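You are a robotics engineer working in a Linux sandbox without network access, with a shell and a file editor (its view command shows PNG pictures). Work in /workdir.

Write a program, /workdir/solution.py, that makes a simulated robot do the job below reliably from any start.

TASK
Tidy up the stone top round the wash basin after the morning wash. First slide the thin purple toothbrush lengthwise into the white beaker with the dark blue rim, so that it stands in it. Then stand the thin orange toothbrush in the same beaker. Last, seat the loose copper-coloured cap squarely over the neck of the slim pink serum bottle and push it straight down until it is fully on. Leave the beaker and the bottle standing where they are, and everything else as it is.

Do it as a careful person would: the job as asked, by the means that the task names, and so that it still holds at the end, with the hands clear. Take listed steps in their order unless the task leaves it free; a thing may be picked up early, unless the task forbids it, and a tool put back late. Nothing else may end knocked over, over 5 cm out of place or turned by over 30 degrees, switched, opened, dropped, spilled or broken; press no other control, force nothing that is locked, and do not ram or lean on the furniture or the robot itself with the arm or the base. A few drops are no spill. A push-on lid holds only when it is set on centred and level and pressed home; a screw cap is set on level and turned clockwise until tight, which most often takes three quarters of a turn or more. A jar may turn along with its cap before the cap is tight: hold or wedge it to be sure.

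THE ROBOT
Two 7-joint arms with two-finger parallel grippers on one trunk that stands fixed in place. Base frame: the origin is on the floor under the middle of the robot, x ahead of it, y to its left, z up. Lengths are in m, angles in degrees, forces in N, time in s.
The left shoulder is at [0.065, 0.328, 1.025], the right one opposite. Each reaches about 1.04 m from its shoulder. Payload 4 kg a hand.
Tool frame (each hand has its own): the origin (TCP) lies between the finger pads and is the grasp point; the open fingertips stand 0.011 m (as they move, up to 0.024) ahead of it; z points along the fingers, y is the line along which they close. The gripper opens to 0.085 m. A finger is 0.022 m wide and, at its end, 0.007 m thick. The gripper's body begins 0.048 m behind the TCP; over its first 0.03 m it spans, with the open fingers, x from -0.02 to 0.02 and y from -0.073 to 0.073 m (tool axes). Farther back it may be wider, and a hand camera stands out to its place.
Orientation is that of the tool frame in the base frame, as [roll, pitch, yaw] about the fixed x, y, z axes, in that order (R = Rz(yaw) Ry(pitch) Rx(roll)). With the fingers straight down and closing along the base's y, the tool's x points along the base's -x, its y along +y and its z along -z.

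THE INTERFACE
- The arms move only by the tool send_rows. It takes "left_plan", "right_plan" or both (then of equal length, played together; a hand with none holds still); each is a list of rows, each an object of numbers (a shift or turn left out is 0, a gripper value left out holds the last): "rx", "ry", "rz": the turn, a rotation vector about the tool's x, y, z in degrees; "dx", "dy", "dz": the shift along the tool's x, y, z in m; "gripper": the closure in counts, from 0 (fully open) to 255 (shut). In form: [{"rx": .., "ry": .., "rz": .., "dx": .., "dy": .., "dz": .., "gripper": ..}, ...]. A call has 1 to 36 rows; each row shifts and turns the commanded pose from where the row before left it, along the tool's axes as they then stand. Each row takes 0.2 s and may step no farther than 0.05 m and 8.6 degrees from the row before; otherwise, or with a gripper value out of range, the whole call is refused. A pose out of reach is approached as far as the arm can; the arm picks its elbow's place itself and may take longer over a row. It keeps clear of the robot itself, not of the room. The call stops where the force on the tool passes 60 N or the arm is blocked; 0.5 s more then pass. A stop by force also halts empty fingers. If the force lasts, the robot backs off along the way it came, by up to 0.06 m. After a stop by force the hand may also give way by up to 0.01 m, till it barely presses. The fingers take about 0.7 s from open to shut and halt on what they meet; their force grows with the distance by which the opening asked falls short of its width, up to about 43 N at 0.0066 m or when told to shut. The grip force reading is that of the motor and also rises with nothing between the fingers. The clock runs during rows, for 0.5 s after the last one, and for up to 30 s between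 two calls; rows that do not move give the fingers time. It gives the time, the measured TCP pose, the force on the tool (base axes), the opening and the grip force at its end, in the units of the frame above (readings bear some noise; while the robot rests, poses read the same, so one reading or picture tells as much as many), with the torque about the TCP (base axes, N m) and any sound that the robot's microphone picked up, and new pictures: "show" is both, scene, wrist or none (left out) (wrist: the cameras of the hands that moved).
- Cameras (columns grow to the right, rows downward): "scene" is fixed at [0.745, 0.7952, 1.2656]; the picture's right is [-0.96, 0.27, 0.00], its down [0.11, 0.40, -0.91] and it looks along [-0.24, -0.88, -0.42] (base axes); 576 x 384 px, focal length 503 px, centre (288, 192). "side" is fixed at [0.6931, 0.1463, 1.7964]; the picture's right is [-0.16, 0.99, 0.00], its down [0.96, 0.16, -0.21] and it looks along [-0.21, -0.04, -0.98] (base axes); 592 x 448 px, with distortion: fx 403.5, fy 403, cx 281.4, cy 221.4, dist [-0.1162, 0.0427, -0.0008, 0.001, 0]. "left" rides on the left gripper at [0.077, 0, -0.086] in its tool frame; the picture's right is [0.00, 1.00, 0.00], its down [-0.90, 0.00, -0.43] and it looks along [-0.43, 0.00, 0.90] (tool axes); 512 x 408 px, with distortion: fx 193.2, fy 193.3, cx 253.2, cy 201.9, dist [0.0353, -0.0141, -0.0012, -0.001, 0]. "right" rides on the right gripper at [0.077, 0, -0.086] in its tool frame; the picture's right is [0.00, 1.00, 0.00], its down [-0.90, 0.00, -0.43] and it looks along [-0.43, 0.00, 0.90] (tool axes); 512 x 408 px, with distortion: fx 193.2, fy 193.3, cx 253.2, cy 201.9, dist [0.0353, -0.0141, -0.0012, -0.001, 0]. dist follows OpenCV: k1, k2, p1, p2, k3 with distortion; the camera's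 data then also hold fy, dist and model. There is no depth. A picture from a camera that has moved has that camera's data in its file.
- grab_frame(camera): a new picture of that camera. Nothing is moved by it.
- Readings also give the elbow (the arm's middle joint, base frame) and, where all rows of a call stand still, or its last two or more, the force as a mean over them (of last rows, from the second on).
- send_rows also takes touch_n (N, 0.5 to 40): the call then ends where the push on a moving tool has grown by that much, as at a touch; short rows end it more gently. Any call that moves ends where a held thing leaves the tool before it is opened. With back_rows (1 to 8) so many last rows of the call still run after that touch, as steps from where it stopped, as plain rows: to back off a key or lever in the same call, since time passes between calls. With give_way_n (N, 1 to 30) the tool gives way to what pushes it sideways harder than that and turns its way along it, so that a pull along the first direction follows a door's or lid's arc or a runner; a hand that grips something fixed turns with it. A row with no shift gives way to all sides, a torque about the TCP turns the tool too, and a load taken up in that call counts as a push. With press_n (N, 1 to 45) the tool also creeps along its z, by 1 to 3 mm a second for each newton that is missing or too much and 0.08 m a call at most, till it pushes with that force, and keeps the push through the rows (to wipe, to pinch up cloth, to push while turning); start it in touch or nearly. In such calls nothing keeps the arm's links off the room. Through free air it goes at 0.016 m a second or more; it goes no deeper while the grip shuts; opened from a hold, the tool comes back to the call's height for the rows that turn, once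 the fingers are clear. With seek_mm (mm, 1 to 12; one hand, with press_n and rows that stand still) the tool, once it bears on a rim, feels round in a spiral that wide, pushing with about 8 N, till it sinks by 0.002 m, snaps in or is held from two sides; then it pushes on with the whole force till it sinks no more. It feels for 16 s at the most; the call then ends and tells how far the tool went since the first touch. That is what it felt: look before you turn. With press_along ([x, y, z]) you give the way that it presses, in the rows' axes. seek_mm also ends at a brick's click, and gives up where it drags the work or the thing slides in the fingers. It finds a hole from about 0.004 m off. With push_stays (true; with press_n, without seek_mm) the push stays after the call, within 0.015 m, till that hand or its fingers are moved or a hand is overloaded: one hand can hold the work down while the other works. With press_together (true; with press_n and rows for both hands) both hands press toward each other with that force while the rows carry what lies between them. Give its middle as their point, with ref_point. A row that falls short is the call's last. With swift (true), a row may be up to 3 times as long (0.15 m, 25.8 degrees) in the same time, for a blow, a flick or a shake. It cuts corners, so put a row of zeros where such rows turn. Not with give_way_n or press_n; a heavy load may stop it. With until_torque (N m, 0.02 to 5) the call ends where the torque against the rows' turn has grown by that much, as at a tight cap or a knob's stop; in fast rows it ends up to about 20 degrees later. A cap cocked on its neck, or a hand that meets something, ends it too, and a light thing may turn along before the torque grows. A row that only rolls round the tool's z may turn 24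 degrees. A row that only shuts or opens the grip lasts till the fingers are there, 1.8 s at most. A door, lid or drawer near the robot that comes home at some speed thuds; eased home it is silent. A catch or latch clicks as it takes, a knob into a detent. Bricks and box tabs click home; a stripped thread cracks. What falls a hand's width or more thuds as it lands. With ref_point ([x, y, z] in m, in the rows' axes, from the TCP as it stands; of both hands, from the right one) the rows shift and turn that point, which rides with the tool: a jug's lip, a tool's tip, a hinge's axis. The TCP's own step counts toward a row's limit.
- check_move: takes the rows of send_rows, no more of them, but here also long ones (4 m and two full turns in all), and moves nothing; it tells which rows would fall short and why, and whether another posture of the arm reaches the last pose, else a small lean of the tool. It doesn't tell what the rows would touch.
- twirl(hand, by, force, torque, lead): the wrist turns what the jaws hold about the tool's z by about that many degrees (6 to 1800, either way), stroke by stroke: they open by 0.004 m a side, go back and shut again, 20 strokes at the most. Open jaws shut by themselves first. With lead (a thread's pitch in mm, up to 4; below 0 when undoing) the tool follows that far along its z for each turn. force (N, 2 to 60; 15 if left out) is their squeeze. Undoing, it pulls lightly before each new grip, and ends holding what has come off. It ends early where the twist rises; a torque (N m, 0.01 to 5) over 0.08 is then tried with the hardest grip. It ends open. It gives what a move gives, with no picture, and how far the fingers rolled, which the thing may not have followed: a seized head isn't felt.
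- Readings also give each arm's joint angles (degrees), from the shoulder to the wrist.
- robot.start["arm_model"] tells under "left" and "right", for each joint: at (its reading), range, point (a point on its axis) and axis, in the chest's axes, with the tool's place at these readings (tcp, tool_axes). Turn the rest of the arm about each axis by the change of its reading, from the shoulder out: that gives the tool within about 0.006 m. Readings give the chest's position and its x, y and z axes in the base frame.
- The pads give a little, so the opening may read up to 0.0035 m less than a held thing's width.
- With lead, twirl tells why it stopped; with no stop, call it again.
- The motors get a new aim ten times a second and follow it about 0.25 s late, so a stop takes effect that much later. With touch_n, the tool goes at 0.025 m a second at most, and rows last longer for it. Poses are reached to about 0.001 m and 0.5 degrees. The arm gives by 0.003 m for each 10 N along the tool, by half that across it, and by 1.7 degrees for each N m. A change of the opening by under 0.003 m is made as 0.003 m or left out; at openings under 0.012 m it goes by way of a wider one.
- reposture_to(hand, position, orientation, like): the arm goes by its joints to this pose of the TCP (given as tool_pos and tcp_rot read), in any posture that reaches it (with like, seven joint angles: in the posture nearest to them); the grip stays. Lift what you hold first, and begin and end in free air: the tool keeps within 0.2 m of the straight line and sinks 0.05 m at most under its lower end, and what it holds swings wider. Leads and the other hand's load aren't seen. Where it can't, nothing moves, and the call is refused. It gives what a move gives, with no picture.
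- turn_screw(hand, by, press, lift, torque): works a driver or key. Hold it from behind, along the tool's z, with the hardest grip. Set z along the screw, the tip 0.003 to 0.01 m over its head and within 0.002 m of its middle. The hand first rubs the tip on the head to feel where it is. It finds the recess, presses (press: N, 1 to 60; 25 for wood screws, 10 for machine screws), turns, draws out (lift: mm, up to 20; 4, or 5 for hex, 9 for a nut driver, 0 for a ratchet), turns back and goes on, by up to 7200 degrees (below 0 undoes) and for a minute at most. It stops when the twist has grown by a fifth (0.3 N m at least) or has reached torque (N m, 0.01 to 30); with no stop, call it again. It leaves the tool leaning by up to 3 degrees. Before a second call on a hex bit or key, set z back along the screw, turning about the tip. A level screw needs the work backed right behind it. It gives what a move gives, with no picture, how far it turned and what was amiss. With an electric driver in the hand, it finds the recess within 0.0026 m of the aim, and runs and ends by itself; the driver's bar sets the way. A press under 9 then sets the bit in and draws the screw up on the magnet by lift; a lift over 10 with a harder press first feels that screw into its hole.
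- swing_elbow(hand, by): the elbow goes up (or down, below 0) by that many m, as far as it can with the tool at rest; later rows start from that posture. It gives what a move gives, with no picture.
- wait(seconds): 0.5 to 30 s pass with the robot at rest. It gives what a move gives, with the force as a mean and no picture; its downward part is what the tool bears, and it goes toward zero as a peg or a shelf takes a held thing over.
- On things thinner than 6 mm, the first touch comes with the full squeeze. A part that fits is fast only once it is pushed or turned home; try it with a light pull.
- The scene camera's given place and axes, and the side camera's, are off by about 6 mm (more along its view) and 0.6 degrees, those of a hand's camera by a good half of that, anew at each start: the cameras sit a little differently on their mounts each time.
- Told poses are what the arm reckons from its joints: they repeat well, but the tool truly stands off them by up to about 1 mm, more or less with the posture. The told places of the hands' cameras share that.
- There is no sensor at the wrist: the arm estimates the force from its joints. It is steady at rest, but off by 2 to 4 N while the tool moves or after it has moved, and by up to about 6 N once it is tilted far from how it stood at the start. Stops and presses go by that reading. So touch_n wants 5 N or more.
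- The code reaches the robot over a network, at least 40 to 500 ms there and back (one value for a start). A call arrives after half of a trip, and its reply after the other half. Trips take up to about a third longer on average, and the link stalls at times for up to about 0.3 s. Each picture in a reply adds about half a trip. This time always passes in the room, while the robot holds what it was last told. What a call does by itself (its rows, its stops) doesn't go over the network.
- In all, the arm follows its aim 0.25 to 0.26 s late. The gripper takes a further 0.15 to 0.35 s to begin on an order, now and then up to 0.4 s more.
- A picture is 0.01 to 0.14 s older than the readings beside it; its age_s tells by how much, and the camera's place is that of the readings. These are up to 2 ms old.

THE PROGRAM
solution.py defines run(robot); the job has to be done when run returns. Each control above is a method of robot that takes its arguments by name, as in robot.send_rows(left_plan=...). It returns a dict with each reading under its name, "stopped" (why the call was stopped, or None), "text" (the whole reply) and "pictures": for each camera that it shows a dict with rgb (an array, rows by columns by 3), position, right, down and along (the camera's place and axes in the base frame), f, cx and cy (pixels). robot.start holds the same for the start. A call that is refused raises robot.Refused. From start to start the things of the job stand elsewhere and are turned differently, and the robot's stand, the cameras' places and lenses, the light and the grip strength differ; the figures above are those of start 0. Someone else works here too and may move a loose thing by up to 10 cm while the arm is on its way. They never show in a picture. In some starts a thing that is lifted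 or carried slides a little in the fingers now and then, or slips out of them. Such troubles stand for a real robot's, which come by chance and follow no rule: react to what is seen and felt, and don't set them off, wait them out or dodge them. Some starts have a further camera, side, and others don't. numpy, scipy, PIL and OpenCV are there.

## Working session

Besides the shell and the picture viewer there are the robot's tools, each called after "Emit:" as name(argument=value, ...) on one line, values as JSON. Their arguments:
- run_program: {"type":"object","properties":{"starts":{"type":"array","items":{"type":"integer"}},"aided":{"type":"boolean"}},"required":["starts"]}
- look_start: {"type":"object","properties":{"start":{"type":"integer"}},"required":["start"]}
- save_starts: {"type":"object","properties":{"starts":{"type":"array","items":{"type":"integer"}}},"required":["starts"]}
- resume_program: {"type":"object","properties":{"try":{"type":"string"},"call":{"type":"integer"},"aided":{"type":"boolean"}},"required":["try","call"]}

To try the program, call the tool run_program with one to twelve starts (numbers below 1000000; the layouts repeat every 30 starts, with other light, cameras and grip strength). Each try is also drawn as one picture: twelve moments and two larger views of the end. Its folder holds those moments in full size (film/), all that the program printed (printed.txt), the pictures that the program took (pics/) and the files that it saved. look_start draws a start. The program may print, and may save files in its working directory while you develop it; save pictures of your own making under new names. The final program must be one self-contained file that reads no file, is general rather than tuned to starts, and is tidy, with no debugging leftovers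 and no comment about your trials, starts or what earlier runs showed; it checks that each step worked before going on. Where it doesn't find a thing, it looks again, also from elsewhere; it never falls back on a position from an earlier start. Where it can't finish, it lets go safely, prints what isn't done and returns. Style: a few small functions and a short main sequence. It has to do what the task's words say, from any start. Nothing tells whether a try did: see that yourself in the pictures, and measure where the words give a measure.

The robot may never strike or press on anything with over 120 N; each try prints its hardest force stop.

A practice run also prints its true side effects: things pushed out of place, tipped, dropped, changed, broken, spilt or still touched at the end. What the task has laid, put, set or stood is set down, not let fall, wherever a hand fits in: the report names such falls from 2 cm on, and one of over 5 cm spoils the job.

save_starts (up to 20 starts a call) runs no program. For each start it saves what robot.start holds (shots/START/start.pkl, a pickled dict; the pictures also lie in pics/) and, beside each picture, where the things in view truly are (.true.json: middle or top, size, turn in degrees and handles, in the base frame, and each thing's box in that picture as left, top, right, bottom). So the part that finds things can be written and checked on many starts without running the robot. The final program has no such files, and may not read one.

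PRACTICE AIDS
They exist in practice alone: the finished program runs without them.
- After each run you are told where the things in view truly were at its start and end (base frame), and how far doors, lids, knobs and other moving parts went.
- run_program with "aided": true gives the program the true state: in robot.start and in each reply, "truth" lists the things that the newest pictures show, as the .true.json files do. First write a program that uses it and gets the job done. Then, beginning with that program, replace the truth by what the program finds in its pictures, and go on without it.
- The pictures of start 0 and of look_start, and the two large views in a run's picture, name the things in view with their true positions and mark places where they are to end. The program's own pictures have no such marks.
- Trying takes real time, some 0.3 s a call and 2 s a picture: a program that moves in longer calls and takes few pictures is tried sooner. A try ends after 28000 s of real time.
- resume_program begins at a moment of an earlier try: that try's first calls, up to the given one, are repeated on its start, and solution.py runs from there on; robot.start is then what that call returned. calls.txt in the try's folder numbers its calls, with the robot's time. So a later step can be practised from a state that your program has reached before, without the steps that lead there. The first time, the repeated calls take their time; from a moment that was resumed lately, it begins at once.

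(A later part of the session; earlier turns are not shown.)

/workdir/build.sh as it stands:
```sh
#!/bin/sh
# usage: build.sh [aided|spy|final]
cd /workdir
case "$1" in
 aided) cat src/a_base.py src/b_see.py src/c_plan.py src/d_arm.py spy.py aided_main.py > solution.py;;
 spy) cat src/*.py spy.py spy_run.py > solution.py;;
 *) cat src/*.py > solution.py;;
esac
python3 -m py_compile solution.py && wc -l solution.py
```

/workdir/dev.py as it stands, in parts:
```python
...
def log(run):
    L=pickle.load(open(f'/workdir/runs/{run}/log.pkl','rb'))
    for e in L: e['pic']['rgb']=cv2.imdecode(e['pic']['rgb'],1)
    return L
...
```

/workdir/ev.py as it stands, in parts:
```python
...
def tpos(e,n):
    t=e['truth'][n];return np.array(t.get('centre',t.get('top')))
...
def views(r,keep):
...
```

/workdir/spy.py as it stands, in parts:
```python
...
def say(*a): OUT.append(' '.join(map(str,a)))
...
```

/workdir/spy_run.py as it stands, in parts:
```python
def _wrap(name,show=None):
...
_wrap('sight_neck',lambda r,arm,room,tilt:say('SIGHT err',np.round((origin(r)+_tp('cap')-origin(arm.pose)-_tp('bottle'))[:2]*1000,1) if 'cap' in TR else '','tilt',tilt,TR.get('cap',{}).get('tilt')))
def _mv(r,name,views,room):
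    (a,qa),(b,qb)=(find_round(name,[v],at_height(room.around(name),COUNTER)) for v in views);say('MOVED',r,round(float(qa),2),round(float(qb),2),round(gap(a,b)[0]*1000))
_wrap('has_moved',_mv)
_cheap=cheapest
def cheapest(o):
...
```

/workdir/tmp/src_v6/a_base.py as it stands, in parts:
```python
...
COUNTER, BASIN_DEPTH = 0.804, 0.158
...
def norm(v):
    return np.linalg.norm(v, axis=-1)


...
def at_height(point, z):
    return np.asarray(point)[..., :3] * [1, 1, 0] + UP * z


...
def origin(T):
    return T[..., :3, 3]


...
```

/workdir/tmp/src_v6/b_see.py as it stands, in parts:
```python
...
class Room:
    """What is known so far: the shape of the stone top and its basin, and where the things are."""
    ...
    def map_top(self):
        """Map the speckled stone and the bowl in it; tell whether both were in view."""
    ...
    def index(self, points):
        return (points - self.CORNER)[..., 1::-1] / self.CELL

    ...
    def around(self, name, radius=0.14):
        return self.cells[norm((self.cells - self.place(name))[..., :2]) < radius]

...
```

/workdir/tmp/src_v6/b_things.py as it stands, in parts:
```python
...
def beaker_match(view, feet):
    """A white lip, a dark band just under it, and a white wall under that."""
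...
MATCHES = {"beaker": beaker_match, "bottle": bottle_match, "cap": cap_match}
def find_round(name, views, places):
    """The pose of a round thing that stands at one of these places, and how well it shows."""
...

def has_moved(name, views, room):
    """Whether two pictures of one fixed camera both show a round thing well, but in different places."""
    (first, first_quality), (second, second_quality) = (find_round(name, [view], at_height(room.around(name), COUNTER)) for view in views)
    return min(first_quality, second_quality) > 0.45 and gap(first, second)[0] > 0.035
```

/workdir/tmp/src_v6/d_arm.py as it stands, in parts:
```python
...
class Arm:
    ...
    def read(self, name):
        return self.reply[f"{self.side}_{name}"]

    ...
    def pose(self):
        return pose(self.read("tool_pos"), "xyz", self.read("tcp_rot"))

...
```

```bash
cd /workdir && grep -h MOVED runs/0[23]*/trace.txt | awk '$5>30' | sort -k3 | tail -30; grep -H "^CHANGE \(beaker\|bottle\|cap\)" runs/0[123]*/trace.txt | grep -v "pick_up\|sight\|slip_on\|push_home\|seat_cap\|let_go" | awk '{print}' | cut -c1-170 | head -20; for s in 106 119 99; do echo $s; python3 - runs/030_start$s/trace.txt <<'P'
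import sys,re
L=open(sys.argv[1]).read().split('\n')
for i,l in enumerate(L):
    m=re.search(r'q\[(.*?)\]',l)
    if m and abs(int(m[1].split(',')[2]))>55: print(L[i-1][:130]);print(l[:130]);print(L[i+1][:130]);print()
P
done
```

```text
MOVED False 0.04 0.03 79
MOVED False 0.09 0.02 91
MOVED False 0.15 0.03 164
MOVED False 0.15 0.03 164
MOVED False 0.25 0.11 128
MOVED False 0.27 0.15 88
MOVED False 0.56 -0.02 89
MOVED False 0.58 0.22 90
MOVED False 0.81 0.34 115
MOVED False 0.82 0.37 116
runs/010_start12/trace.txt:CHANGE beaker [-0.004 -0.001  0.   ] yaw 127.0 128.0 tilt None t 137.1 141.3 stand_brush:orange
runs/030_start109/trace.txt:CHANGE beaker [0.003 0.002 0.   ] yaw 72.0 72.0 tilt None t 135.5 140.3 slide_in:orange
runs/030_start112/trace.txt:CHANGE beaker [0.003 0.003 0.   ] yaw 177.0 177.0 tilt None t 140.7 145.3 slide_in:orange
106

  #1 2.4 send_ l [0.455, 0.2969, 1.1342] F[-1.6, 0.8, 0.3] op0.0853 q[57, 23, 82, 79, -23, 96, -158]  
  #2 11.4 repos l [0.285, 0.2814, 1.1343] F[-0.5, -1.0, -0.7] op0.0853 q[11, -11, 0, 100, 0, 91, 0]  

PICKED orange right relay
  #50 130.9 send_ r [0.5654, -0.1021, 0.8977] F[0.0, 1.3, 0.4] op0.0101 q[53, 50, 58, 77, -42, 75, -93]  
  #51 133.4 swing r [0.5657, -0.1023, 0.8981] F[0.4, -0.2, 0.0] op0.0101 q[31, 40, 13, 76, -9, 64, -116]  

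119

  #1 3.0 send_ l [0.3897, 0.2443, 1.1338] F[0.3, -0.5, -1.2] op0.0851 q[132, -37, 68, 88, 35, 104, 121]  
  #2 10.0 repos l [0.283, 0.2738, 1.1345] F[-0.7, -1.3, -0.5] op0.0851 q[14, -11, 0, 100, 0, 91, 0]  

99
COST 1.0 
  #29 67.7 send_ l [0.5615, 0.675, 1.0812] F[0.1, 2.1, 0.9] op0.01 q[-93, 30, -63, 109, -72, 1, 104]  
  #30 69.6 swing l [0.5616, 0.6746, 1.0812] F[1.3, 0.6, 0.0] op0.01 q[-77, 20, -37, 110, -91, 16, 116]  

COST 0.8 
  #56 120.7 send_ l [0.5594, 0.7036, 1.0853] F[-0.2, 3.6, 0.4] op0.01 q[-103, 55, -74, 104, -60, 11, 117]  
  #57 123.7 swing l [0.5602, 0.7035, 1.086] F[0.4, 2.8, 0.1] op0.01 q[-72, 30, -15, 105, -95, 53, 131]  
```

```bash
cd /workdir && sed -n 1,32p runs/030_start102/trace.txt | cut -c1-170; grep -A30 "^SIGHT" runs/030_start102/trace.txt | cut -c1-170
```

```text
  #1 8.0 send_ r [0.2732, -0.2452, 1.1309] F[1.1, 0.1, -1.7] op0.0852 q[40, -12, 14, 101, 3, 90, -5]  
  #2 14.0 send_ l [0.5867, 0.2633, 1.1341] F[-0.9, 1.1, 1.1] op0.0852 q[36, 15, 16, 82, 27, 65, -66]  
  #4 16.8 send_ l [0.4943, 0.3829, 1.1334] F[-1.5, -0.2, 0.4] op0.0852 q[30, -1, 19, 102, 31, 58, -60]  
  #6 19.3 send_ l [0.4033, 0.5017, 1.1337] F[-1.6, -1.3, -1.0] op0.0852 q[27, -17, 30, 112, 33, 56, -45]  
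  #7 21.0 swing l [0.4033, 0.5015, 1.1337] F[-1.3, -0.9, 0.7] op0.0852 q[13, -15, 22, 112, 27, 53, -39]  
LOCATE beaker 3 True q 0.93 [0.498 0.788 0.804] [-3.4  1.5]
LOCATE bottle 3 True q 0.89 [0.423 0.654 0.804] [-1.9  0.3]
LOCATE cap 3 True q 0.67 [0.366 0.679 0.804] [-2.1  0.4]
LOCATE purple 3 True q 1.24 [0.331 0.52  0.81 ] [-2.   1.6 -2.5]
LOCATE orange 3 True q 1.52 [0.645 0.24  0.81 ] [-1.7  2.5 -2.5]
COST 1.4 left
  #9 30.9 send_ l [0.4033, 0.5015, 1.1337] F[-1.2, -0.9, 0.7] op0.0376 q[13, -15, 22, 112, 27, 53, -39]  
CHANGE purple [0.057 0.006 0.   ] yaw -81.0 -78.0 tilt 0 t 30.9 36.2 pick_up:purple
  #10 36.2 send_ l [0.3389, 0.4769, 0.8982] F[0.1, 0.3, 0.0] op0.0376 q[11, 16, 48, 124, -17, 46, 129]  
  #11 37.6 swing l [0.3391, 0.4769, 0.8986] F[-1.7, 1.1, -0.2] op0.0376 q[-1, 14, 31, 123, -10, 44, 121]  
LOCATE purple 1 False q 0.46  
SETBACK pick_up purple: no longer in view
  #13 42.3 send_ l [0.59, 0.2966, 1.1346] F[-3.2, 1.5, 0.8] op0.0376 q[32, 6, 27, 94, 6, 45, -17]  
  #14 43.3 swing l [0.59, 0.2967, 1.1345] F[-3.3, 1.5, 0.8] op0.0376 q[32, 6, 27, 94, 6, 45, -17]  
  #16 46.8 send_ l [0.4467, 0.488, 1.135] F[-1.6, -1.3, -0.1] op0.0376 q[32, 0, 31, 100, 34, 68, -77]  
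  #17 47.7 swing l [0.447, 0.4878, 1.1348] F[-1.7, -0.6, 0.5] op0.0376 q[32, 0, 31, 100, 34, 68, -77]  
  #19 51.2 send_ l [0.6083, 0.272, 1.1326] F[-1.3, 1.0, 0.5] op0.0376 q[39, 18, 25, 80, 22, 63, -59]  
  #20 52.2 swing l [0.6081, 0.2721, 1.1328] F[-1.3, 1.1, 0.5] op0.0376 q[39, 18, 25, 80, 22, 63, -59]  
  #22 54.7 send_ l [0.5191, 0.3922, 1.1341] F[-1.1, 1.0, 0.1] op0.0376 q[35, 0, 28, 99, 28, 56, -56]  
  #23 55.6 swing l [0.5192, 0.3919, 1.1342] F[-1.1, 0.9, 0.1] op0.0376 q[35, 0, 28, 99, 28, 56, -56]  
  #25 58.4 send_ l [0.4282, 0.5121, 1.1338] F[-2.1, -0.3, 1.0] op0.0376 q[31, -14, 37, 110, 31, 53, -41]  
  #26 60.0 swing l [0.4284, 0.5119, 1.1338] F[-0.6, 0.1, -1.6] op0.0376 q[11, -11, 23, 109, 23, 50, -34]  
LOCATE beaker 5 True q 0.88 [0.498 0.787 0.804] [-3.4  1.3]
LOCATE bottle 5 True q 0.92 [0.424 0.654 0.804] [-1.5 -0.2]
LOCATE cap 5 True q 0.69 [0.367 0.679 0.804] [-1.4  0.3]
COST 2.5 
  #28 73.8 send_ l [0.4013, 0.7923, 1.0663] F[-1.6, 0.3, 0.0] op0.0376 q[-28, 29, 47, 72, -28, 72, 27]  
SIGHT err [0.5 1.3] tilt 10.0 0
  #98 231.4 send_ l [0.4226, 0.6545, 0.9891] F[-1.3, -1.3, -1.8] op0.044 q[-49, 20, -10, 93, 4, 56, -1]  
  #99 233.4 send_ l [0.4233, 0.6543, 0.9821] F[-1.6, -0.4, 1.3] op0.044 q[-49, 21, -10, 94, 4, 55, -1] stopped in row 7 (left hand): TOUCH 
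  #100 234.9 send_ l [0.4242, 0.6545, 0.9814] F[-1.5, -0.8, 0.9] op0.044 q[-49, 21, -9, 93, 4, 55, -1] stopped in row 5 (left hand): TOUCH 
  #101 236.2 send_ l [0.4221, 0.6543, 0.9893] F[-2.0, 0.0, -0.7] op0.044 q[-49, 20, -9, 93, 3, 56, -1]  
  #102 237.4 send_ l [0.4266, 0.6559, 0.9893] F[-3.4, -1.9, -0.3] op0.044 q[-48, 21, -9, 92, 4, 57, -2]  
  #103 239.4 send_ l [0.4267, 0.6561, 0.9821] F[-1.2, -0.4, -1.3] op0.044 q[-48, 21, -9, 93, 4, 56, -2] stopped in row 7 (left hand): TOUCH 
  #104 240.8 send_ l [0.4266, 0.6561, 0.982] F[-0.7, -1.3, 0.6] op0.044 q[-48, 21, -9, 93, 4, 55, -1] stopped in row 4 (left hand): TOUCH 
  #105 242.0 send_ l [0.4256, 0.656, 0.9893] F[-1.1, -0.4, -2.4] op0.044 q[-48, 21, -9, 92, 4, 56, -1]  
  #106 243.2 send_ l [0.4216, 0.653, 0.988] F[-1.0, 1.1, -0.7] op0.044 q[-49, 20, -9, 93, 3, 55, -1]  
  #107 245.7 send_ l [0.4211, 0.6531, 0.9783] F[-1.9, -1.8, -0.5] op0.044 q[-48, 20, -9, 95, 4, 54, -1] stopped in row 9 (left hand): TOUCH 
  #108 247.1 send_ l [0.4211, 0.6529, 0.9782] F[-1.6, -0.3, 0.4] op0.044 q[-48, 20, -9, 95, 4, 53, -1] stopped in row 4 (left hand): TOUCH 
  #109 248.5 send_ l [0.4211, 0.6522, 0.9889] F[-1.7, 0.3, -3.3] op0.044 q[-49, 20, -9, 93, 3, 56, -1]  
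  #110 249.9 send_ l [0.4274, 0.6583, 0.9891] F[-1.2, -0.6, -1.0] op0.044 q[-48, 21, -8, 91, 4, 57, -2]  
  #111 252.3 send_ l [0.4284, 0.6583, 0.9778] F[-1.5, -0.2, 0.6] op0.044 q[-48, 22, -8, 93, 4, 55, -2] stopped in row 9 (left hand): TOUCH 
  #112 253.7 send_ l [0.4284, 0.6583, 0.9778] F[-1.2, 2.3, -0.5] op0.044 q[-48, 22, -8, 93, 4, 55, -2] stopped in row 4 (left hand): TOUCH 
  #113 255.2 send_ l [0.4273, 0.6585, 0.9887] F[-2.2, -0.4, -1.9] op0.044 q[-48, 21, -8, 91, 3, 57, -1]  
  #114 256.6 send_ l [0.4196, 0.6504, 0.9889] F[0.9, -0.6, -0.7] op0.044 q[-48, 19, -9, 94, 3, 55, 0]  
  #115 259.0 send_ l [0.4192, 0.6502, 0.9782] F[-1.6, 0.9, 1.0] op0.044 q[-48, 20, -8, 96, 3, 53, -1] stopped in row 9 (left hand): TOUCH 
  #116 260.2 send_ l [0.4195, 0.6509, 0.9782] F[-3.1, 0.3, 0.3] op0.044 q[-48, 20, -8, 95, 3, 53, 0] stopped in row 3 (left hand): TOUCH 
  #117 261.7 send_ l [0.4186, 0.6495, 0.9892] F[0.0, -0.7, -1.2] op0.044 q[-48, 19, -8, 94, 3, 55, -1]  
  #118 262.9 send_ l [0.4259, 0.6524, 0.9887] F[-3.0, 1.9, -0.2] op0.044 q[-47, 20, -8, 93, 3, 56, -1]  
  #119 268.2 send_ l [0.4244, 0.6514, 0.9502] F[-1.9, -0.9, 1.2] op0.044 q[-47, 22, -8, 97, 3, 49, -1] stopped in row 23 (left hand): TOUCH 
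  #120 269.9 send_ l [0.4246, 0.6518, 0.9501] F[-2.0, 0.2, 0.0] op0.044 q[-47, 22, -7, 97, 3, 49, -1] stopped in row 5 (left hand): TOUCH 
  #121 271.9 send_ l [0.4258, 0.6523, 0.9497] F[-4.4, -0.1, 15.2] op0.044 q[-47, 23, -7, 97, 4, 49, -1]  
  #122 273.9 send_ l [0.426, 0.6526, 0.949] F[-6.3, -2.7, 24.5] op0.044 q[-47, 23, -7, 97, 4, 49, -1]  snap
  #123 275.9 send_ l [0.4258, 0.6524, 0.949] F[-2.1, 2.4, 6.1] op0.044 q[-47, 22, -7, 97, 4, 49, -2]  
  #124 277.6 send_ l [0.4257, 0.6524, 0.949] F[-2.7, 1.9, 0.6] op0.0656 q[-47, 22, -7, 97, 4, 49, -1]  
  #125 280.0 send_ l [0.4225, 0.6535, 1.0088] F[-1.7, 0.3, -1.3] op0.0656 q[-47, 19, -7, 90, 2, 60, 0]  
COST 2.5 
  #126 282.2 send_ l [0.3276, 0.6666, 1.1203] F[0.3, -0.4, -0.6] op0.0656 q[-57, 5, -3, 89, -2, 70, 12]  
```

```bash
cd /workdir && python3 - <<'E'
from sub import sub
s=open('src/b_things.py').read();i=s.index('def has_moved')
open('src/b_things.py','w').write(s[:i]+'''def has_moved(name, views, room):
    """Whether each of two pictures of a fixed camera shows a round thing well where the other does not."""
    feet = np.array([origin(find_round(name, [view], at_height(room.around(name), COUNTER))[0]) for view in views])
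    change = MATCHES[name](views[1], feet) - MATCHES[name](views[0], feet)
    return norm(feet[1] - feet[0]) > 0.035 and change[0] < -0.4 and change[1] > 0.4
''')
s=open('spy_run.py').read();i=s.index('def _mv');j=s.index("_wrap('has_moved'")
open('spy_run.py','w').write(s[:i]+'''def _mv(r,name,views,room):
    f=np.array([origin(find_round(name,[v],at_height(room.around(name),COUNTER))[0]) for v in views]);c=MATCHES[name](views[1],f)-MATCHES[name](views[0],f)
    say('MOVED',r,np.round(c,2),round(norm(f[1]-f[0])*1000),round(float(min(-c[0],c[1])*(norm(f[1]-f[0])>.035)),2))
'''+s[j:])
E
cat > tmp/m1.py <<'E'
exec(open('ev.py').read())
np.set_printoptions(precision=2)
for r in ['030_start102','030_start108','030_start111','030_start112','030_start99','028_start100']:
    L=dev.log(r);room=Room({e['cam']:e['pic'] for e in L[:4] if e['t']==0})
    V=views(r,lambda e:e['tag'].startswith('survey') and e['t']>0)[:3];room.views+=[v for e,v in V];room.map_top()
    room.things['beaker']=pose(at_height(tpos(V[-1][0],'beaker'),COUNTER))
    S=[v for e,v in views(r,lambda e:e['tag'].startswith('slide_in') and e['cam']=='scene')]
    for vs in zip(S[::2],S[1::2]):
        f=np.array([origin(find_round('beaker',[v],at_height(room.around('beaker'),COUNTER))[0]) for v in vs])
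        print(r,beaker_match(vs[0],f),beaker_match(vs[1],f),round(norm(f[1]-f[0]),3),has_moved('beaker',vs,room))
E
python3 tmp/m1.py
```

```text
030_start102 [0.82 0.34] [-0.04  0.37] 0.116 False
030_start102 [0.81 0.34] [0.01 0.34] 0.115 False
030_start108 [ 0.15 -0.01] [-0.33  0.03] 0.164 False
030_start108 [0.15 0.01] [-0.16  0.03] 0.164 False
030_start111 [0.71 0.63] [0.4  0.49] 0.003 False
030_start111 [0.58 0.19] [0.01 0.22] 0.09 False
030_start112 [ 0.56 -0.03] [-0.16 -0.02] 0.089 False
030_start112 [0.47 0.15] [0.03 0.09] 0.008 False
030_start99 [0.09 0.02] [-0.23  0.02] 0.091 False
030_start99 [ 0.04 -0.17] [-0.13  0.03] 0.079 False
028_start100 [ 0.25 -0.17] [-0.19  0.11] 0.128 False
028_start100 [0.27 0.19] [-0.19  0.15] 0.088 False
```

```bash
cd /workdir && ./build.sh spy && rm -f runs/00*/log.pkl runs/01[01]*/log.pkl; du -sh runs
```

```text
1276 solution.py
2.4G	runs
```

Emit:
run_program(starts=[113,115,116,117,118,120,121,122,123,124,125,127], aided=true)

```text
start 113: the program ran to its end; ended at 256 s after 108 calls; force stops 0; side effects: none; picture: runs/031_start113/film.png
truly, at the start (base frame, m): toothbrush middle [0.551, -0.168, 0.812], turned -118.0 degrees; white beaker top [0.812, 0.172, 0.808], turned -143.0 degrees; toothbrush middle [0.604, -0.354, 0.812], turned -99.0 degrees; serum bottle middle [0.772, 0.291, 0.871], turned 68.0 degrees; serum cap middle [0.69, 0.203, 0.831], turned -90.0 degrees; toothbrush beaker middle [0.812, 0.172, 0.857], turned -143.0 degrees
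truly, at the end (base frame, m): toothbrush middle [0.829, 0.165, 0.885], turned -5.0 degrees; white beaker top [0.81, 0.172, 0.808], turned -143.0 degrees; toothbrush middle [0.828, 0.179, 0.888], turned -5.0 degrees; serum bottle middle [0.775, 0.291, 0.871], turned 69.0 degrees
truly, parts that move: switch box cover turns from 0 (shut) to 120 (open) degrees: -0 at the start, -0 to -0 on the way, -0 at the end; vanity left door turns from 0 (shut) to 100 (open) degrees: 0 at the start, 0 to 0 on the way, 0 at the end; vanity right door turns from 0 (shut) to 84 (open) degrees: 0 at the start, 0 to 0 on the way, 0 at the end; basin tap lever turns from 0 (shut) to 25 (open) degrees: -0 at the start, -0 to -0 on the way, -0 at the end
Setback: orange: no longer in view
Done.

start 115: the program ran to its end; ended at 201 s after 85 calls; force stops 0; side effects: none; picture: runs/031_start115/film.png
truly, at the start (base frame, m): toothbrush middle [0.559, 0.142, 0.812], turned -87.0 degrees; white beaker top [0.754, 0.242, 0.808], turned -105.0 degrees; toothbrush middle [0.556, -0.102, 0.812], turned -77.0 degrees; serum bottle middle [0.671, 0.128, 0.871], turned -104.0 degrees; serum cap middle [0.647, 0.25, 0.831], turned -90.0 degrees; toothbrush beaker middle [0.754, 0.242, 0.857], turned -105.0 degrees
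truly, at the end (base frame, m): toothbrush middle [0.772, 0.242, 0.887], turned 8.0 degrees; white beaker top [0.754, 0.242, 0.808], turned -106.0 degrees; toothbrush middle [0.771, 0.253, 0.888], turned 9.0 degrees; serum bottle middle [0.673, 0.129, 0.871], turned -104.0 degrees
truly, parts that move: switch box cover turns from 0 (shut) to 120 (open) degrees: -0 at the start, -0 to -0 on the way, -0 at the end; vanity left door turns from 0 (shut) to 100 (open) degrees: 0 at the start, 0 to 0 on the way, 0 at the end; basin tap lever turns from 0 (shut) to 25 (open) degrees: -0 at the start, -0 to -0 on the way, -0 at the end
Done.

start 116: the program ran to its end; ended at 255 s after 105 calls; force stops 0; side effects: none; picture: runs/031_start116/film.png
truly, at the start (base frame, m): toothbrush middle [0.63, 0.063, 0.812], turned -78.0 degrees; white beaker top [0.833, 0.272, 0.808], turned 11.0 degrees; toothbrush middle [0.611, -0.248, 0.812], turned 31.0 degrees; serum bottle middle [0.741, 0.157, 0.871], turned -115.0 degrees; serum cap middle [0.74, 0.263, 0.831], turned -90.0 degrees
truly, at the end (base frame, m): toothbrush middle [0.852, 0.271, 0.888], turned 26.0 degrees; white beaker top [0.832, 0.272, 0.808], turned 11.0 degrees; toothbrush middle [0.845, 0.287, 0.888], turned 24.0 degrees; serum bottle middle [0.742, 0.156, 0.871], turned -115.0 degrees
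truly, parts that move: switch box cover turns from 0 (shut) to 120 (open) degrees: -0 at the start, -0 to -0 on the way, -0 at the end; basin tap lever turns from 0 (shut) to 25 (open) degrees: -0 at the start, -0 to -0 on the way, -0 at the end; vanity left door turns from 0 (shut) to 100 (open) degrees: 0 at the start, 0 to 0 on the way, 0 at the end
Done.

start 117: the program ran to its end; ended at 240 s after 99 calls; force stops 0; side effects: none; picture: runs/031_start117/film.png
truly, at the start (base frame, m): toothbrush middle [0.569, -0.032, 0.812], turned 69.0 degrees; white beaker top [0.793, 0.156, 0.808], turned -154.0 degrees; toothbrush middle [0.558, -0.466, 0.812], turned -101.0 degrees; serum bottle middle [0.67, 0.096, 0.871], turned -90.0 degrees; serum cap middle [0.69, 0.196, 0.831], turned -90.0 degrees
truly, at the end (base frame, m): toothbrush middle [0.794, 0.137, 0.887], turned -65.0 degrees; white beaker top [0.793, 0.156, 0.808], turned -154.0 degrees; toothbrush middle [0.807, 0.143, 0.888], turned -64.0 degrees; serum bottle middle [0.67, 0.096, 0.871], turned -90.0 degrees
truly, parts that move: switch box cover turns from 0 (shut) to 120 (open) degrees: -0 at the start, -0 to -0 on the way, -0 at the end; basin tap lever turns from 0 (shut) to 25 (open) degrees: -0 at the start, -0 to -0 on the way, -0 at the end
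Done.

start 118: the program ran to its end; ended at 232 s after 94 calls; force stops 0; side effects: none; picture: runs/031_start118/film.png
truly, at the start (base frame, m): toothbrush middle [0.58, -0.011, 0.812], turned 81.0 degrees; white beaker top [0.804, 0.198, 0.808], turned 139.0 degrees; toothbrush middle [0.551, -0.315, 0.812], turned 62.0 degrees; serum bottle middle [0.706, 0.319, 0.871], turned -60.0 degrees; serum cap middle [0.69, 0.205, 0.831], turned -90.0 degrees
truly, at the end (base frame, m): toothbrush middle [0.82, 0.196, 0.887], turned -6.0 degrees; white beaker top [0.803, 0.198, 0.808], turned 141.0 degrees; toothbrush middle [0.822, 0.206, 0.888], turned -6.0 degrees; serum bottle middle [0.706, 0.318, 0.871], turned -59.0 degrees
truly, parts that move: switch box cover turns from 0 (shut) to 120 (open) degrees: -0 at the start, -0 to -0 on the way, -0 at the end; basin tap lever turns from 0 (shut) to 25 (open) degrees: -0 at the start, -0 to -0 on the way, -0 at the end; vanity left door turns from 0 (shut) to 100 (open) degrees: 0 at the start, 0 to 0 on the way, 0 at the end
Done.

start 120: the program ran to its end; ended at 288 s after 117 calls; force stops 0; side effects: none; picture: runs/031_start120/film.png
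truly, at the start (base frame, m): toothbrush middle [0.625, 0.152, 0.812], turned -2.0 degrees; white beaker top [0.801, 0.227, 0.808], turned -81.0 degrees; toothbrush middle [0.509, -0.111, 0.812], turned -96.0 degrees; serum bottle middle [0.678, 0.222, 0.871], turned -158.0 degrees; serum cap middle [0.651, 0.3, 0.831], turned -90.0 degrees
truly, at the end (base frame, m): toothbrush middle [0.813, 0.213, 0.887], turned -33.0 degrees; white beaker top [0.801, 0.227, 0.808], turned -80.0 degrees; toothbrush middle [0.819, 0.224, 0.888], turned -29.0 degrees; serum bottle middle [0.678, 0.22, 0.871], turned -159.0 degrees; serum cap middle [0.678, 0.22, 0.937], turned -84.0 degrees
truly, parts that move: basin tap lever turns from 0 (shut) to 25 (open) degrees: -0 at the start, -0 to -0 on the way, -0 at the end; vanity left door turns from 0 (shut) to 100 (open) degrees: 0 at the start, 0 to 0 on the way, 0 at the end; vanity right door turns from 0 (shut) to 84 (open) degrees: 0 at the start, 0 to 0 on the way, 0 at the end
Setback: it slipped out of the fingers
Done.

start 121: the program ran to its end; ended at 241 s after 99 calls; force stops 0; side effects: none; picture: runs/031_start121/film.png
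truly, at the start (base frame, m): toothbrush middle [0.54, -0.014, 0.812], turned -58.0 degrees; white beaker top [0.788, 0.286, 0.808], turned -64.0 degrees; toothbrush middle [0.597, -0.382, 0.812], turned -84.0 degrees; serum bottle middle [0.758, 0.125, 0.871], turned 165.0 degrees; serum cap middle [0.667, 0.25, 0.831], turned -90.0 degrees; toothbrush beaker middle [0.788, 0.286, 0.857], turned -64.0 degrees
truly, at the end (base frame, m): toothbrush middle [0.806, 0.287, 0.887], turned 10.0 degrees; white beaker top [0.788, 0.286, 0.808], turned -66.0 degrees; toothbrush middle [0.804, 0.298, 0.888], turned 10.0 degrees; serum bottle middle [0.758, 0.125, 0.871], turned 165.0 degrees
truly, parts that move: switch box cover turns from 0 (shut) to 120 (open) degrees: -0 at the start, -0 to -0 on the way, -0 at the end; basin tap lever turns from 0 (shut) to 25 (open) degrees: -0 at the start, -0 to -0 on the way, -0 at the end; vanity left door turns from 0 (shut) to 100 (open) degrees: 0 at the start, 0 to 0 on the way, 0 at the end
Done.

start 122: the program ran to its end; ended at 205 s after 85 calls; force stops 0; side effects: none; picture: runs/031_start122/film.png
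truly, at the start (base frame, m): toothbrush middle [0.452, 0.435, 0.812], turned -47.0 degrees; white beaker top [0.493, 0.784, 0.808], turned 165.0 degrees; toothbrush middle [0.561, 0.274, 0.812], turned 133.0 degrees; serum bottle middle [0.417, 0.607, 0.871], turned -23.0 degrees; serum cap middle [0.368, 0.678, 0.831], turned -45.0 degrees; toothbrush beaker middle [0.493, 0.784, 0.857], turned 165.0 degrees
truly, at the end (base frame, m): toothbrush middle [0.511, 0.791, 0.887], turned 37.0 degrees; white beaker top [0.493, 0.785, 0.808], turned 164.0 degrees; toothbrush middle [0.504, 0.8, 0.887], turned 37.0 degrees; serum bottle middle [0.419, 0.609, 0.871], turned -24.0 degrees; serum cap middle [0.419, 0.609, 0.937], turned -5.0 degrees
truly, parts that move: switch box cover turns from 0 (shut) to 120 (open) degrees: -0 at the start, -0 to -0 on the way, -0 at the end; basin tap lever turns from 0 (shut) to 25 (open) degrees: -0 at the start, -0 to -0 on the way, -0 at the end; vanity left door turns from 0 (shut) to 100 (open) degrees: 0 at the start, 0 to 0 on the way, 0 at the end
Done.

start 123: the program ran to its end; ended at 219 s after 92 calls; force stops 0; side effects: none; picture: runs/031_start123/film.png
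truly, at the start (base frame, m): toothbrush middle [0.568, -0.03, 0.812], turned -63.0 degrees; white beaker top [0.672, 0.182, 0.808], turned -135.0 degrees; toothbrush middle [0.526, -0.289, 0.812], turned -113.0 degrees; serum bottle middle [0.834, 0.144, 0.871], turned -85.0 degrees; toothbrush beaker middle [0.672, 0.182, 0.857], turned -135.0 degrees; serum cap middle [0.69, 0.284, 0.831], turned -90.0 degrees
truly, at the end (base frame, m): toothbrush middle [0.64, 0.162, 0.898], turned -145.0 degrees; white beaker top [0.672, 0.182, 0.808], turned -134.0 degrees; toothbrush middle [0.679, 0.161, 0.883], turned -77.0 degrees; serum bottle middle [0.836, 0.144, 0.871], turned -85.0 degrees
truly, parts that move: switch box cover turns from 0 (shut) to 120 (open) degrees: -0 at the start, -0 to -0 on the way, -0 at the end; basin tap lever turns from 0 (shut) to 25 (open) degrees: -0 at the start, -0 to -0 on the way, -0 at the end; vanity left door turns from 0 (shut) to 100 (open) degrees: 0 at the start, 0 to 0 on the way, 0 at the end; vanity right door turns from 0 (shut) to 84 (open) degrees: 0 at the start, 0 to 0 on the way, 0 at the end
Done.

start 124: the program ran to its end; ended at 284 s after 115 calls; force stops 0; side effects: none; picture: runs/031_start124/film.png
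truly, at the start (base frame, m): toothbrush middle [0.535, 0.054, 0.812], turned 83.0 degrees; white beaker top [0.848, 0.203, 0.808], turned 121.0 degrees; toothbrush middle [0.621, -0.503, 0.812], turned -98.0 degrees; serum bottle middle [0.708, 0.234, 0.871], turned 72.0 degrees; serum cap middle [0.69, 0.17, 0.831], turned -90.0 degrees
truly, at the end (base frame, m): toothbrush middle [0.862, 0.19, 0.887], turned -35.0 degrees; white beaker top [0.849, 0.202, 0.808], turned 121.0 degrees; toothbrush middle [0.848, 0.226, 0.887], turned 116.0 degrees; serum bottle middle [0.707, 0.234, 0.871], turned 72.0 degrees
truly, parts that move: switch box cover turns from 0 (shut) to 120 (open) degrees: -0 at the start, -0 to -0 on the way, -0 at the end; basin tap lever turns from 0 (shut) to 25 (open) degrees: -0 at the start, -0 to -0 on the way, -0 at the end
Setback: it slipped out of the fingers
Done.

start 125: the program ran to its end; ended at 205 s after 84 calls; force stops 0; side effects: none; picture: runs/031_start125/film.png
truly, at the start (base frame, m): toothbrush middle [0.363, 0.437, 0.812], turned 124.0 degrees; white beaker top [0.47, 0.732, 0.808], turned -48.0 degrees; toothbrush middle [0.711, 0.076, 0.812], turned -49.0 degrees; serum bottle middle [0.505, 0.564, 0.871], turned -103.0 degrees; serum cap middle [0.424, 0.623, 0.831], turned -45.0 degrees; toothbrush beaker middle [0.47, 0.732, 0.857], turned -48.0 degrees
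truly, at the end (base frame, m): toothbrush middle [0.481, 0.748, 0.887], turned 76.0 degrees; white beaker top [0.47, 0.732, 0.808], turned -48.0 degrees; toothbrush middle [0.47, 0.75, 0.887], turned 76.0 degrees; serum bottle middle [0.505, 0.566, 0.871], turned -104.0 degrees; serum cap middle [0.505, 0.566, 0.937], turned -46.0 degrees
truly, parts that move: switch box cover turns from 0 (shut) to 120 (open) degrees: -0 at the start, -0 to -0 on the way, -0 at the end; vanity left door turns from 0 (shut) to 100 (open) degrees: 0 at the start, 0 to 0 on the way, 0 at the end; basin tap lever turns from 0 (shut) to 25 (open) degrees: -0 at the start, -0 to -0 on the way, -0 at the end
Done.

start 127: the program ran to its end; ended at 241 s after 98 calls; force stops 0; side effects: none; picture: runs/031_start127/film.png
truly, at the start (base frame, m): toothbrush middle [0.571, -0.052, 0.812], turned -104.0 degrees; white beaker top [0.858, 0.201, 0.808], turned -167.0 degrees; toothbrush middle [0.518, -0.348, 0.812], turned -79.0 degrees; serum bottle middle [0.863, 0.044, 0.871], turned 161.0 degrees; serum cap middle [0.666, 0.2, 0.831], turned -90.0 degrees; switch box cover middle [0.685, -0.653, 1.219], turned to -0.0 degrees (shut 0.0, open 120.0); face towel middle [0.675, -0.554, 1.428], its own corners [[0.567, -0.642, 1.338], [0.788, -0.48, 1.352], [0.778, -0.475, 1.303], [0.567, -0.635, 1.317]], 9% lying open; face mask sachet middle [0.572, -0.677, 0.878], turned -180.0 degrees; face mask sachet middle [0.575, -0.687, 0.879], turned -180.0 degrees; hair oil cap middle [0.732, -0.673, 0.954], turned -80.0 degrees; small perfume cap middle [0.752, -0.592, 0.858], turned -70.0 degrees
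truly, at the end (base frame, m): toothbrush middle [0.875, 0.194, 0.887], turned -19.0 degrees; white beaker top [0.858, 0.201, 0.808], turned -166.0 degrees; toothbrush middle [0.835, 0.208, 0.887], turned -169.0 degrees; serum bottle middle [0.866, 0.044, 0.871], turned 161.0 degrees
truly, parts that move: switch box cover turns from 0 (shut) to 120 (open) degrees: -0 at the start, -0 to -0 on the way, -0 at the end; basin tap lever turns from 0 (shut) to 25 (open) degrees: -0 at the start, -0 to -0 on the way, -0 at the end; vanity left door turns from 0 (shut) to 100 (open) degrees: 0 at the start, 0 to 0 on the way, 0 at the end
Done.
```

```bash
cd /workdir && ./rep.sh runs/031*; grep -v "^COST" runs/031_start123/trace.txt | sed -n 20,85p | cut -c1-190
```

```text
031_start113 pr or cl | J3 85 | cost 3.0 | minq bea0.73 bot0.68 cap0.61 pur1.47 ora0.33 | turn 0.5 -2.0 | mv -0.0 0.0
     SETBACK pick_up orange: no longer in view
031_start115 pl ol cl | J3 26 | cost 2.5 | minq bea0.62 bot0.84 cap0.61 pur1.45 ora1.46 | turn -1.0 0.25 | mv -0.0 -0.0
     REFUSED reposture_to it found no way there; nothing moved {'hand': 'left', 'position': [0.67798155760012, 0.1773249681875778, 1.1340000000000001], 'like': [13.877288214965946, 42.95991821872116, 0.0, 
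031_start116 pl orR ol cl | J3 30 | cost 3.1 | minq bea0.61 bot0.84 cap0.57 pur1.38 ora1.36 | turn -8.75 -0.25 -1.0 | mv 0.0 0.33
     SIGHT err [-2.8  0.1] tilt 20.0 1 calls 8
031_start117 pl orR ol cl | J3 41 | cost 4.5 | minq bea0.44 bot0.88 cap0.36 pur1.28 ora1.28 | turn -0.75 10.25 0.25 | mv 0.14 0.03
031_start118 pl or cl | J3 74 | cost 3.0 | minq bea0.54 bot0.72 cap0.59 pur0.92 ora1.36 | turn -3.25 -1.25 | mv 0.0 -0.0
031_start120 plR pl ol cl | J3 105 | cost 3.4 | minq bea0.70 bot0.74 cap0.58 pur1.46 ora1.33 | turn -3.75 -10.5 3.0 | mv -0.0 -0.0
     SETBACK stand_brush it slipped out of the fingers
031_start121 pl orR ol cl | J3 37 | cost 2.7 | minq bea0.56 bot0.76 cap0.60 pur1.46 ora1.44 | turn 0.0 -1.75 | mv -0.0 -0.0
031_start122 pl ol cl | J3 44 | cost 2.5 | minq bea0.59 bot0.90 cap0.53 pur1.41 ora1.42 | turn -2.0 -2.0 | mv 0.27 -0.0
031_start123 pr or cl | J3 30 | cost 13.4 | minq bea0.68 bot0.78 cap0.53 pur0.90 ora1.40 | turn 0.5 0.0 | mv -0.0 -0.0
031_start124 pl orR or cl | J3 71 | cost 4.1 | minq bea0.81 bot0.72 cap0.69 pur1.40 ora1.39 | turn -5.5 0.25 -0.75 | mv -0.0 -0.0
     SETBACK stand_brush it slipped out of the fingers
031_start125 pl ol cl | J3 33 | cost 3.0 | minq bea0.56 bot0.88 cap0.57 pur1.40 ora1.15 | turn 0.25 -0.25 | mv -0.0 -0.0
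031_start127 pl or cl | J3 60 | cost 3.4 | minq bea0.66 bot0.60 cap0.60 pur0.98 ora1.43 | turn -1.0 -1.25 | mv -0.0 -0.0
  #17 45.3 send_ r [0.5751, -0.1223, 0.8985] F[-0.7, 1.2, -0.4] op0.0375 q[17, 40, -7, 75, 5, 64, -86]  
LOCATE purple 1 True q 1.57 [ 0.554 -0.084  0.81 ] [-0.5 -0.8 -2.5]
  #19 47.0 send_ r [0.5747, -0.1219, 0.8637] F[-0.4, 1.1, -0.2] op0.0375 q[18, 43, -7, 77, 5, 59, -86]  
  #20 49.4 send_ r [0.5754, -0.123, 0.8288] F[-0.9, -0.5, -1.3] op0.0375 q[17, 45, -7, 79, 6, 54, -87]  
LOCATE purple 1 True q 1.44 [ 0.553 -0.081  0.81 ] [-0.6  2.1 -2.5]
  #22 51.0 send_ r [0.5755, -0.1233, 0.8286] F[-1.0, 0.5, -0.9] op0.0099 q[17, 45, -7, 79, 6, 54, -87]  
CHANGE purple [ 0.01  -0.011  0.07 ] yaw -61.0 -61.0 tilt 0 t 51.0 52.6 pick_up:purple
  #23 52.6 send_ r [0.5853, -0.134, 0.8985] F[-0.5, -0.7, 0.3] op0.0099 q[16, 41, -7, 73, 5, 65, -85]  
PICKED purple right None
  #24 57.2 send_ r [0.5557, 0.1821, 1.0475] F[0.6, -0.2, 0.4] op0.0099 q[35, 42, -28, 53, 27, 63, -20]  
  #25 58.5 swing r [0.5556, 0.1824, 1.0471] F[0.9, -0.1, 0.6] op0.0099 q[39, 41, -19, 53, 20, 62, -17]  
LOCATE beaker 1 True q 0.88 [0.675 0.184 0.804] [2.6 1.9]
  #28 60.9 send_ r [0.5555, 0.1821, 1.1343] F[0.1, 1.3, 0.6] op0.0099 q[41, 42, -19, 35, 19, 79, -13]  
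  #29 67.5 repos r [0.6862, 0.1303, 1.1338] F[2.4, 2.5, 3.3] op0.0099 q[35, 34, 0, 98, 0, -37, 0]  
  #30 70.0 send_ r [0.6864, 0.1315, 1.0844] F[3.2, 1.3, 1.5] op0.0099 q[63, 47, 15, 80, -78, -49, 34]  
TURN 0.5 tail-true [-2.3  0.3 -1.5]
  #32 71.8 send_ r [0.6841, 0.1339, 1.0705] F[2.2, 1.9, 2.9] op0.0099 q[63, 48, 15, 81, -77, -49, 32]  
  #33 77.0 send_ r [0.6705, 0.1595, 0.9637] F[3.3, 1.5, 2.0] op0.0099 q[65, 60, 14, 79, -75, -54, 22]  
  #34 80.8 send_ r [0.668, 0.1647, 0.9434] F[2.5, 1.6, 3.8] op0.0099 q[66, 62, 14, 77, -76, -55, 20] stopped in row 16 (right hand): TOUCH 
  #35 82.5 send_ r [0.6679, 0.1648, 0.9433] F[2.4, 0.6, 3.1] op0.0099 q[66, 62, 14, 77, -76, -55, 20] stopped in row 6 (right hand): TOUCH 
MOVED False [-0.26 -0.18] 2 -0.0
  #37 84.8 send_ r [0.6683, 0.1637, 0.9434] F[2.2, 2.1, 2.2] op0.038 q[66, 62, 14, 78, -76, -55, 20]  
  #38 87.0 send_ r [0.623, 0.1641, 0.9433] F[2.3, 0.8, 2.7] op0.038 q[70, 60, 13, 83, -77, -59, 18]  
  #39 89.7 send_ r [0.6234, 0.1647, 1.1335] F[2.2, 1.9, 1.9] op0.038 q[68, 42, 11, 79, -86, -56, 44]  
  #40 97.5 repos r [0.5551, 0.1817, 1.1344] F[0.0, 1.7, -0.2] op0.038 q[46, 43, 1, 30, 0, 83, 0]  
  #41 99.3 send_ r [0.5557, 0.1817, 1.0467] F[0.9, -0.5, 1.0] op0.038 q[48, 39, 2, 54, 0, 61, -6]  
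LOCATE beaker 1 True q 0.7 [0.674 0.184 0.804] [2.  1.5]
STANDING purple (array([-0.02 ,  0.026,  0.009]), array([-0.13, -0.32,  0.94])) -142.0 [0.807, 0.988]
  #43 102.9 send_ r [0.5557, 0.1818, 1.047] F[0.9, -0.4, 1.0] op0.038 q[48, 39, 2, 54, 0, 61, -6]  
  #44 109.2 send_ r [0.5129, -0.3345, 0.9017] F[-0.2, -1.1, 1.6] op0.038 q[10, 28, 30, 104, -35, 55, -73]  
  #45 110.5 swing r [0.5134, -0.3354, 0.9017] F[0.0, 0.0, 0.3] op0.038 q[0, 26, 16, 103, -28, 51, -80]  
LOCATE orange 1 True q 1.53 [ 0.527 -0.288  0.81 ] [ 0.7  0.6 -2.5]
  #47 112.3 send_ r [0.5075, -0.3332, 0.8661] F[0.4, -0.9, 0.4] op0.038 q[0, 29, 14, 107, -31, 45, -77]  
  #48 114.7 send_ r [0.5076, -0.3325, 0.8298] F[-0.4, -1.3, -0.4] op0.038 q[-1, 33, 12, 109, -35, 40, -73]  
LOCATE orange 1 True q 1.5 [ 0.529 -0.282  0.81 ] [ 2.7  6.6 -2.5]
  #50 116.4 send_ r [0.5078, -0.3323, 0.8303] F[-1.0, -0.9, 2.1] op0.0099 q[-1, 33, 12, 109, -34, 40, -73]  
CHANGE orange [ 0.043 -0.012  0.07 ] yaw -113.0 -113.0 tilt 0 t 116.4 118.2 pick_up:orange
  #51 118.2 send_ r [0.5507, -0.344, 0.9005] F[0.2, 0.4, -0.1] op0.0099 q[0, 31, 16, 96, -29, 55, -81]  
PICKED orange right None
  #52 124.6 send_ r [0.5552, 0.182, 1.0456] F[-0.3, -0.1, -0.5] op0.0099 q[42, 40, -11, 53, 12, 61, -13]  
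LOCATE beaker 1 True q 0.72 [0.674 0.184 0.804] [1.8 1.7]
STANDING purple (array([-0.02 ,  0.026,  0.009]), array([-0.14, -0.32,  0.94])) -142.0 [0.807, 0.988]
  #55 127.4 send_ r [0.5551, 0.1819, 1.1336] F[0.2, 0.7, 0.5] op0.0099 q[43, 41, -10, 35, 11, 79, -10]  
  #56 134.0 repos r [0.7162, 0.1191, 1.1336] F[2.5, 0.5, 3.2] op0.0099 q[34, 36, 0, 94, 0, -34, 0]  
  #57 136.8 send_ r [0.7171, 0.1208, 1.0829] F[0.3, 1.6, 2.7] op0.0099 q[4, 55, -19, 67, 90, -54, -65]  
TURN 0.0 tail-true [-0.5 -2.8  1.3]
  #59 138.6 send_ r [0.7144, 0.1231, 1.0687] F[1.7, 1.3, 2.4] op0.0099 q[4, 56, -20, 68, 89, -54, -62]  
  #60 143.8 send_ r [0.7, 0.1473, 0.9633] F[1.0, 2.2, 3.3] op0.0099 q[6, 66, -21, 71, 83, -53, -48]  
  #61 148.2 send_ r [0.6968, 0.1543, 0.9378] F[0.4, -0.4, 3.8] op0.0099 q[7, 69, -21, 71, 82, -53, -45] stopped in row 19 (right hand): TOUCH 
  #62 149.9 send_ r [0.6972, 0.1538, 0.9377] F[2.5, 2.8, 4.2] op0.0099 q[7, 68, -21, 70, 82, -53, -45] stopped in row 5 (right hand): TOUCH 
MOVED False [-0.17 -0.06] 2 -0.0
  #64 152.0 send_ r [0.696, 0.1535, 0.9375] F[0.7, 3.3, 3.3] op0.038 q[7, 68, -21, 71, 82, -53, -45]  
  #65 154.1 send_ r [0.6862, 0.1094, 0.9378] F[2.1, 2.6, 1.6] op0.038 q[2, 66, -21, 76, 83, -56, -43]  
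  #66 156.8 send_ r [0.6854, 0.1104, 1.1344] F[1.2, 1.0, 1.8] op0.038 q[3, 47, -20, 74, 90, -53, -67]  
  #67 164.7 repos r [0.5547, 0.1817, 1.1343] F[0.6, -0.2, 0.5] op0.038 q[45, 43, -1, 29, 0, 83, 0]  
  #68 166.6 send_ r [0.5552, 0.1817, 1.0469] F[0.5, 0.2, 0.5] op0.038 q[47, 39, 0, 54, 2, 61, -7]  
LOCATE beaker 1 True q 0.68 [0.674 0.184 0.804] [1.8 2.1]
STANDING purple (array([-0.02 ,  0.026,  0.009]), array([-0.14, -0.32,  0.94])) -145.0 [0.807, 0.988]
STANDING orange (array([-0.006,  0.032,  0.009]), array([ 0.14, -0.56,  0.82])) -77.0 [0.804, 0.962]
  #70 173.9 send_ r [0.2866, -0.3081, 1.1291] F[0.3, 1.1, -0.6] op0.038 q[27, -13, 16, 102, 3, 90, -6]  
  #71 175.1 send_ l [0.2836, 0.2752, 1.1304] F[-1.0, -1.0, -1.1] op0.0651 q[-12, -12, -19, 100, -4, 90, 7]  
  #72 180.1 send_ l [0.6912, 0.2837, 0.9166] F[0.3, -1.7, -0.5] op0.0651 q[-16, 37, -20, 89, -7, 29, 37]  
LOCATE cap 1 True q 0.76 [0.69  0.284 0.804] [-0.2  0.1]
  #74 181.8 send_ l [0.6904, 0.2844, 0.882] F[0.8, -0.6, -0.4] op0.0651 q[-16, 40, -20, 92, -6, 24, 39]  
  #75 184.2 send_ l [0.6894, 0.2838, 0.8463] F[-0.1, -1.4, 0.5] op0.0651 q[-16, 43, -20, 94, -6, 18, 40]  
LOCATE cap 1 True q 0.71 [0.689 0.285 0.804] [-0.6  0.6]
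```

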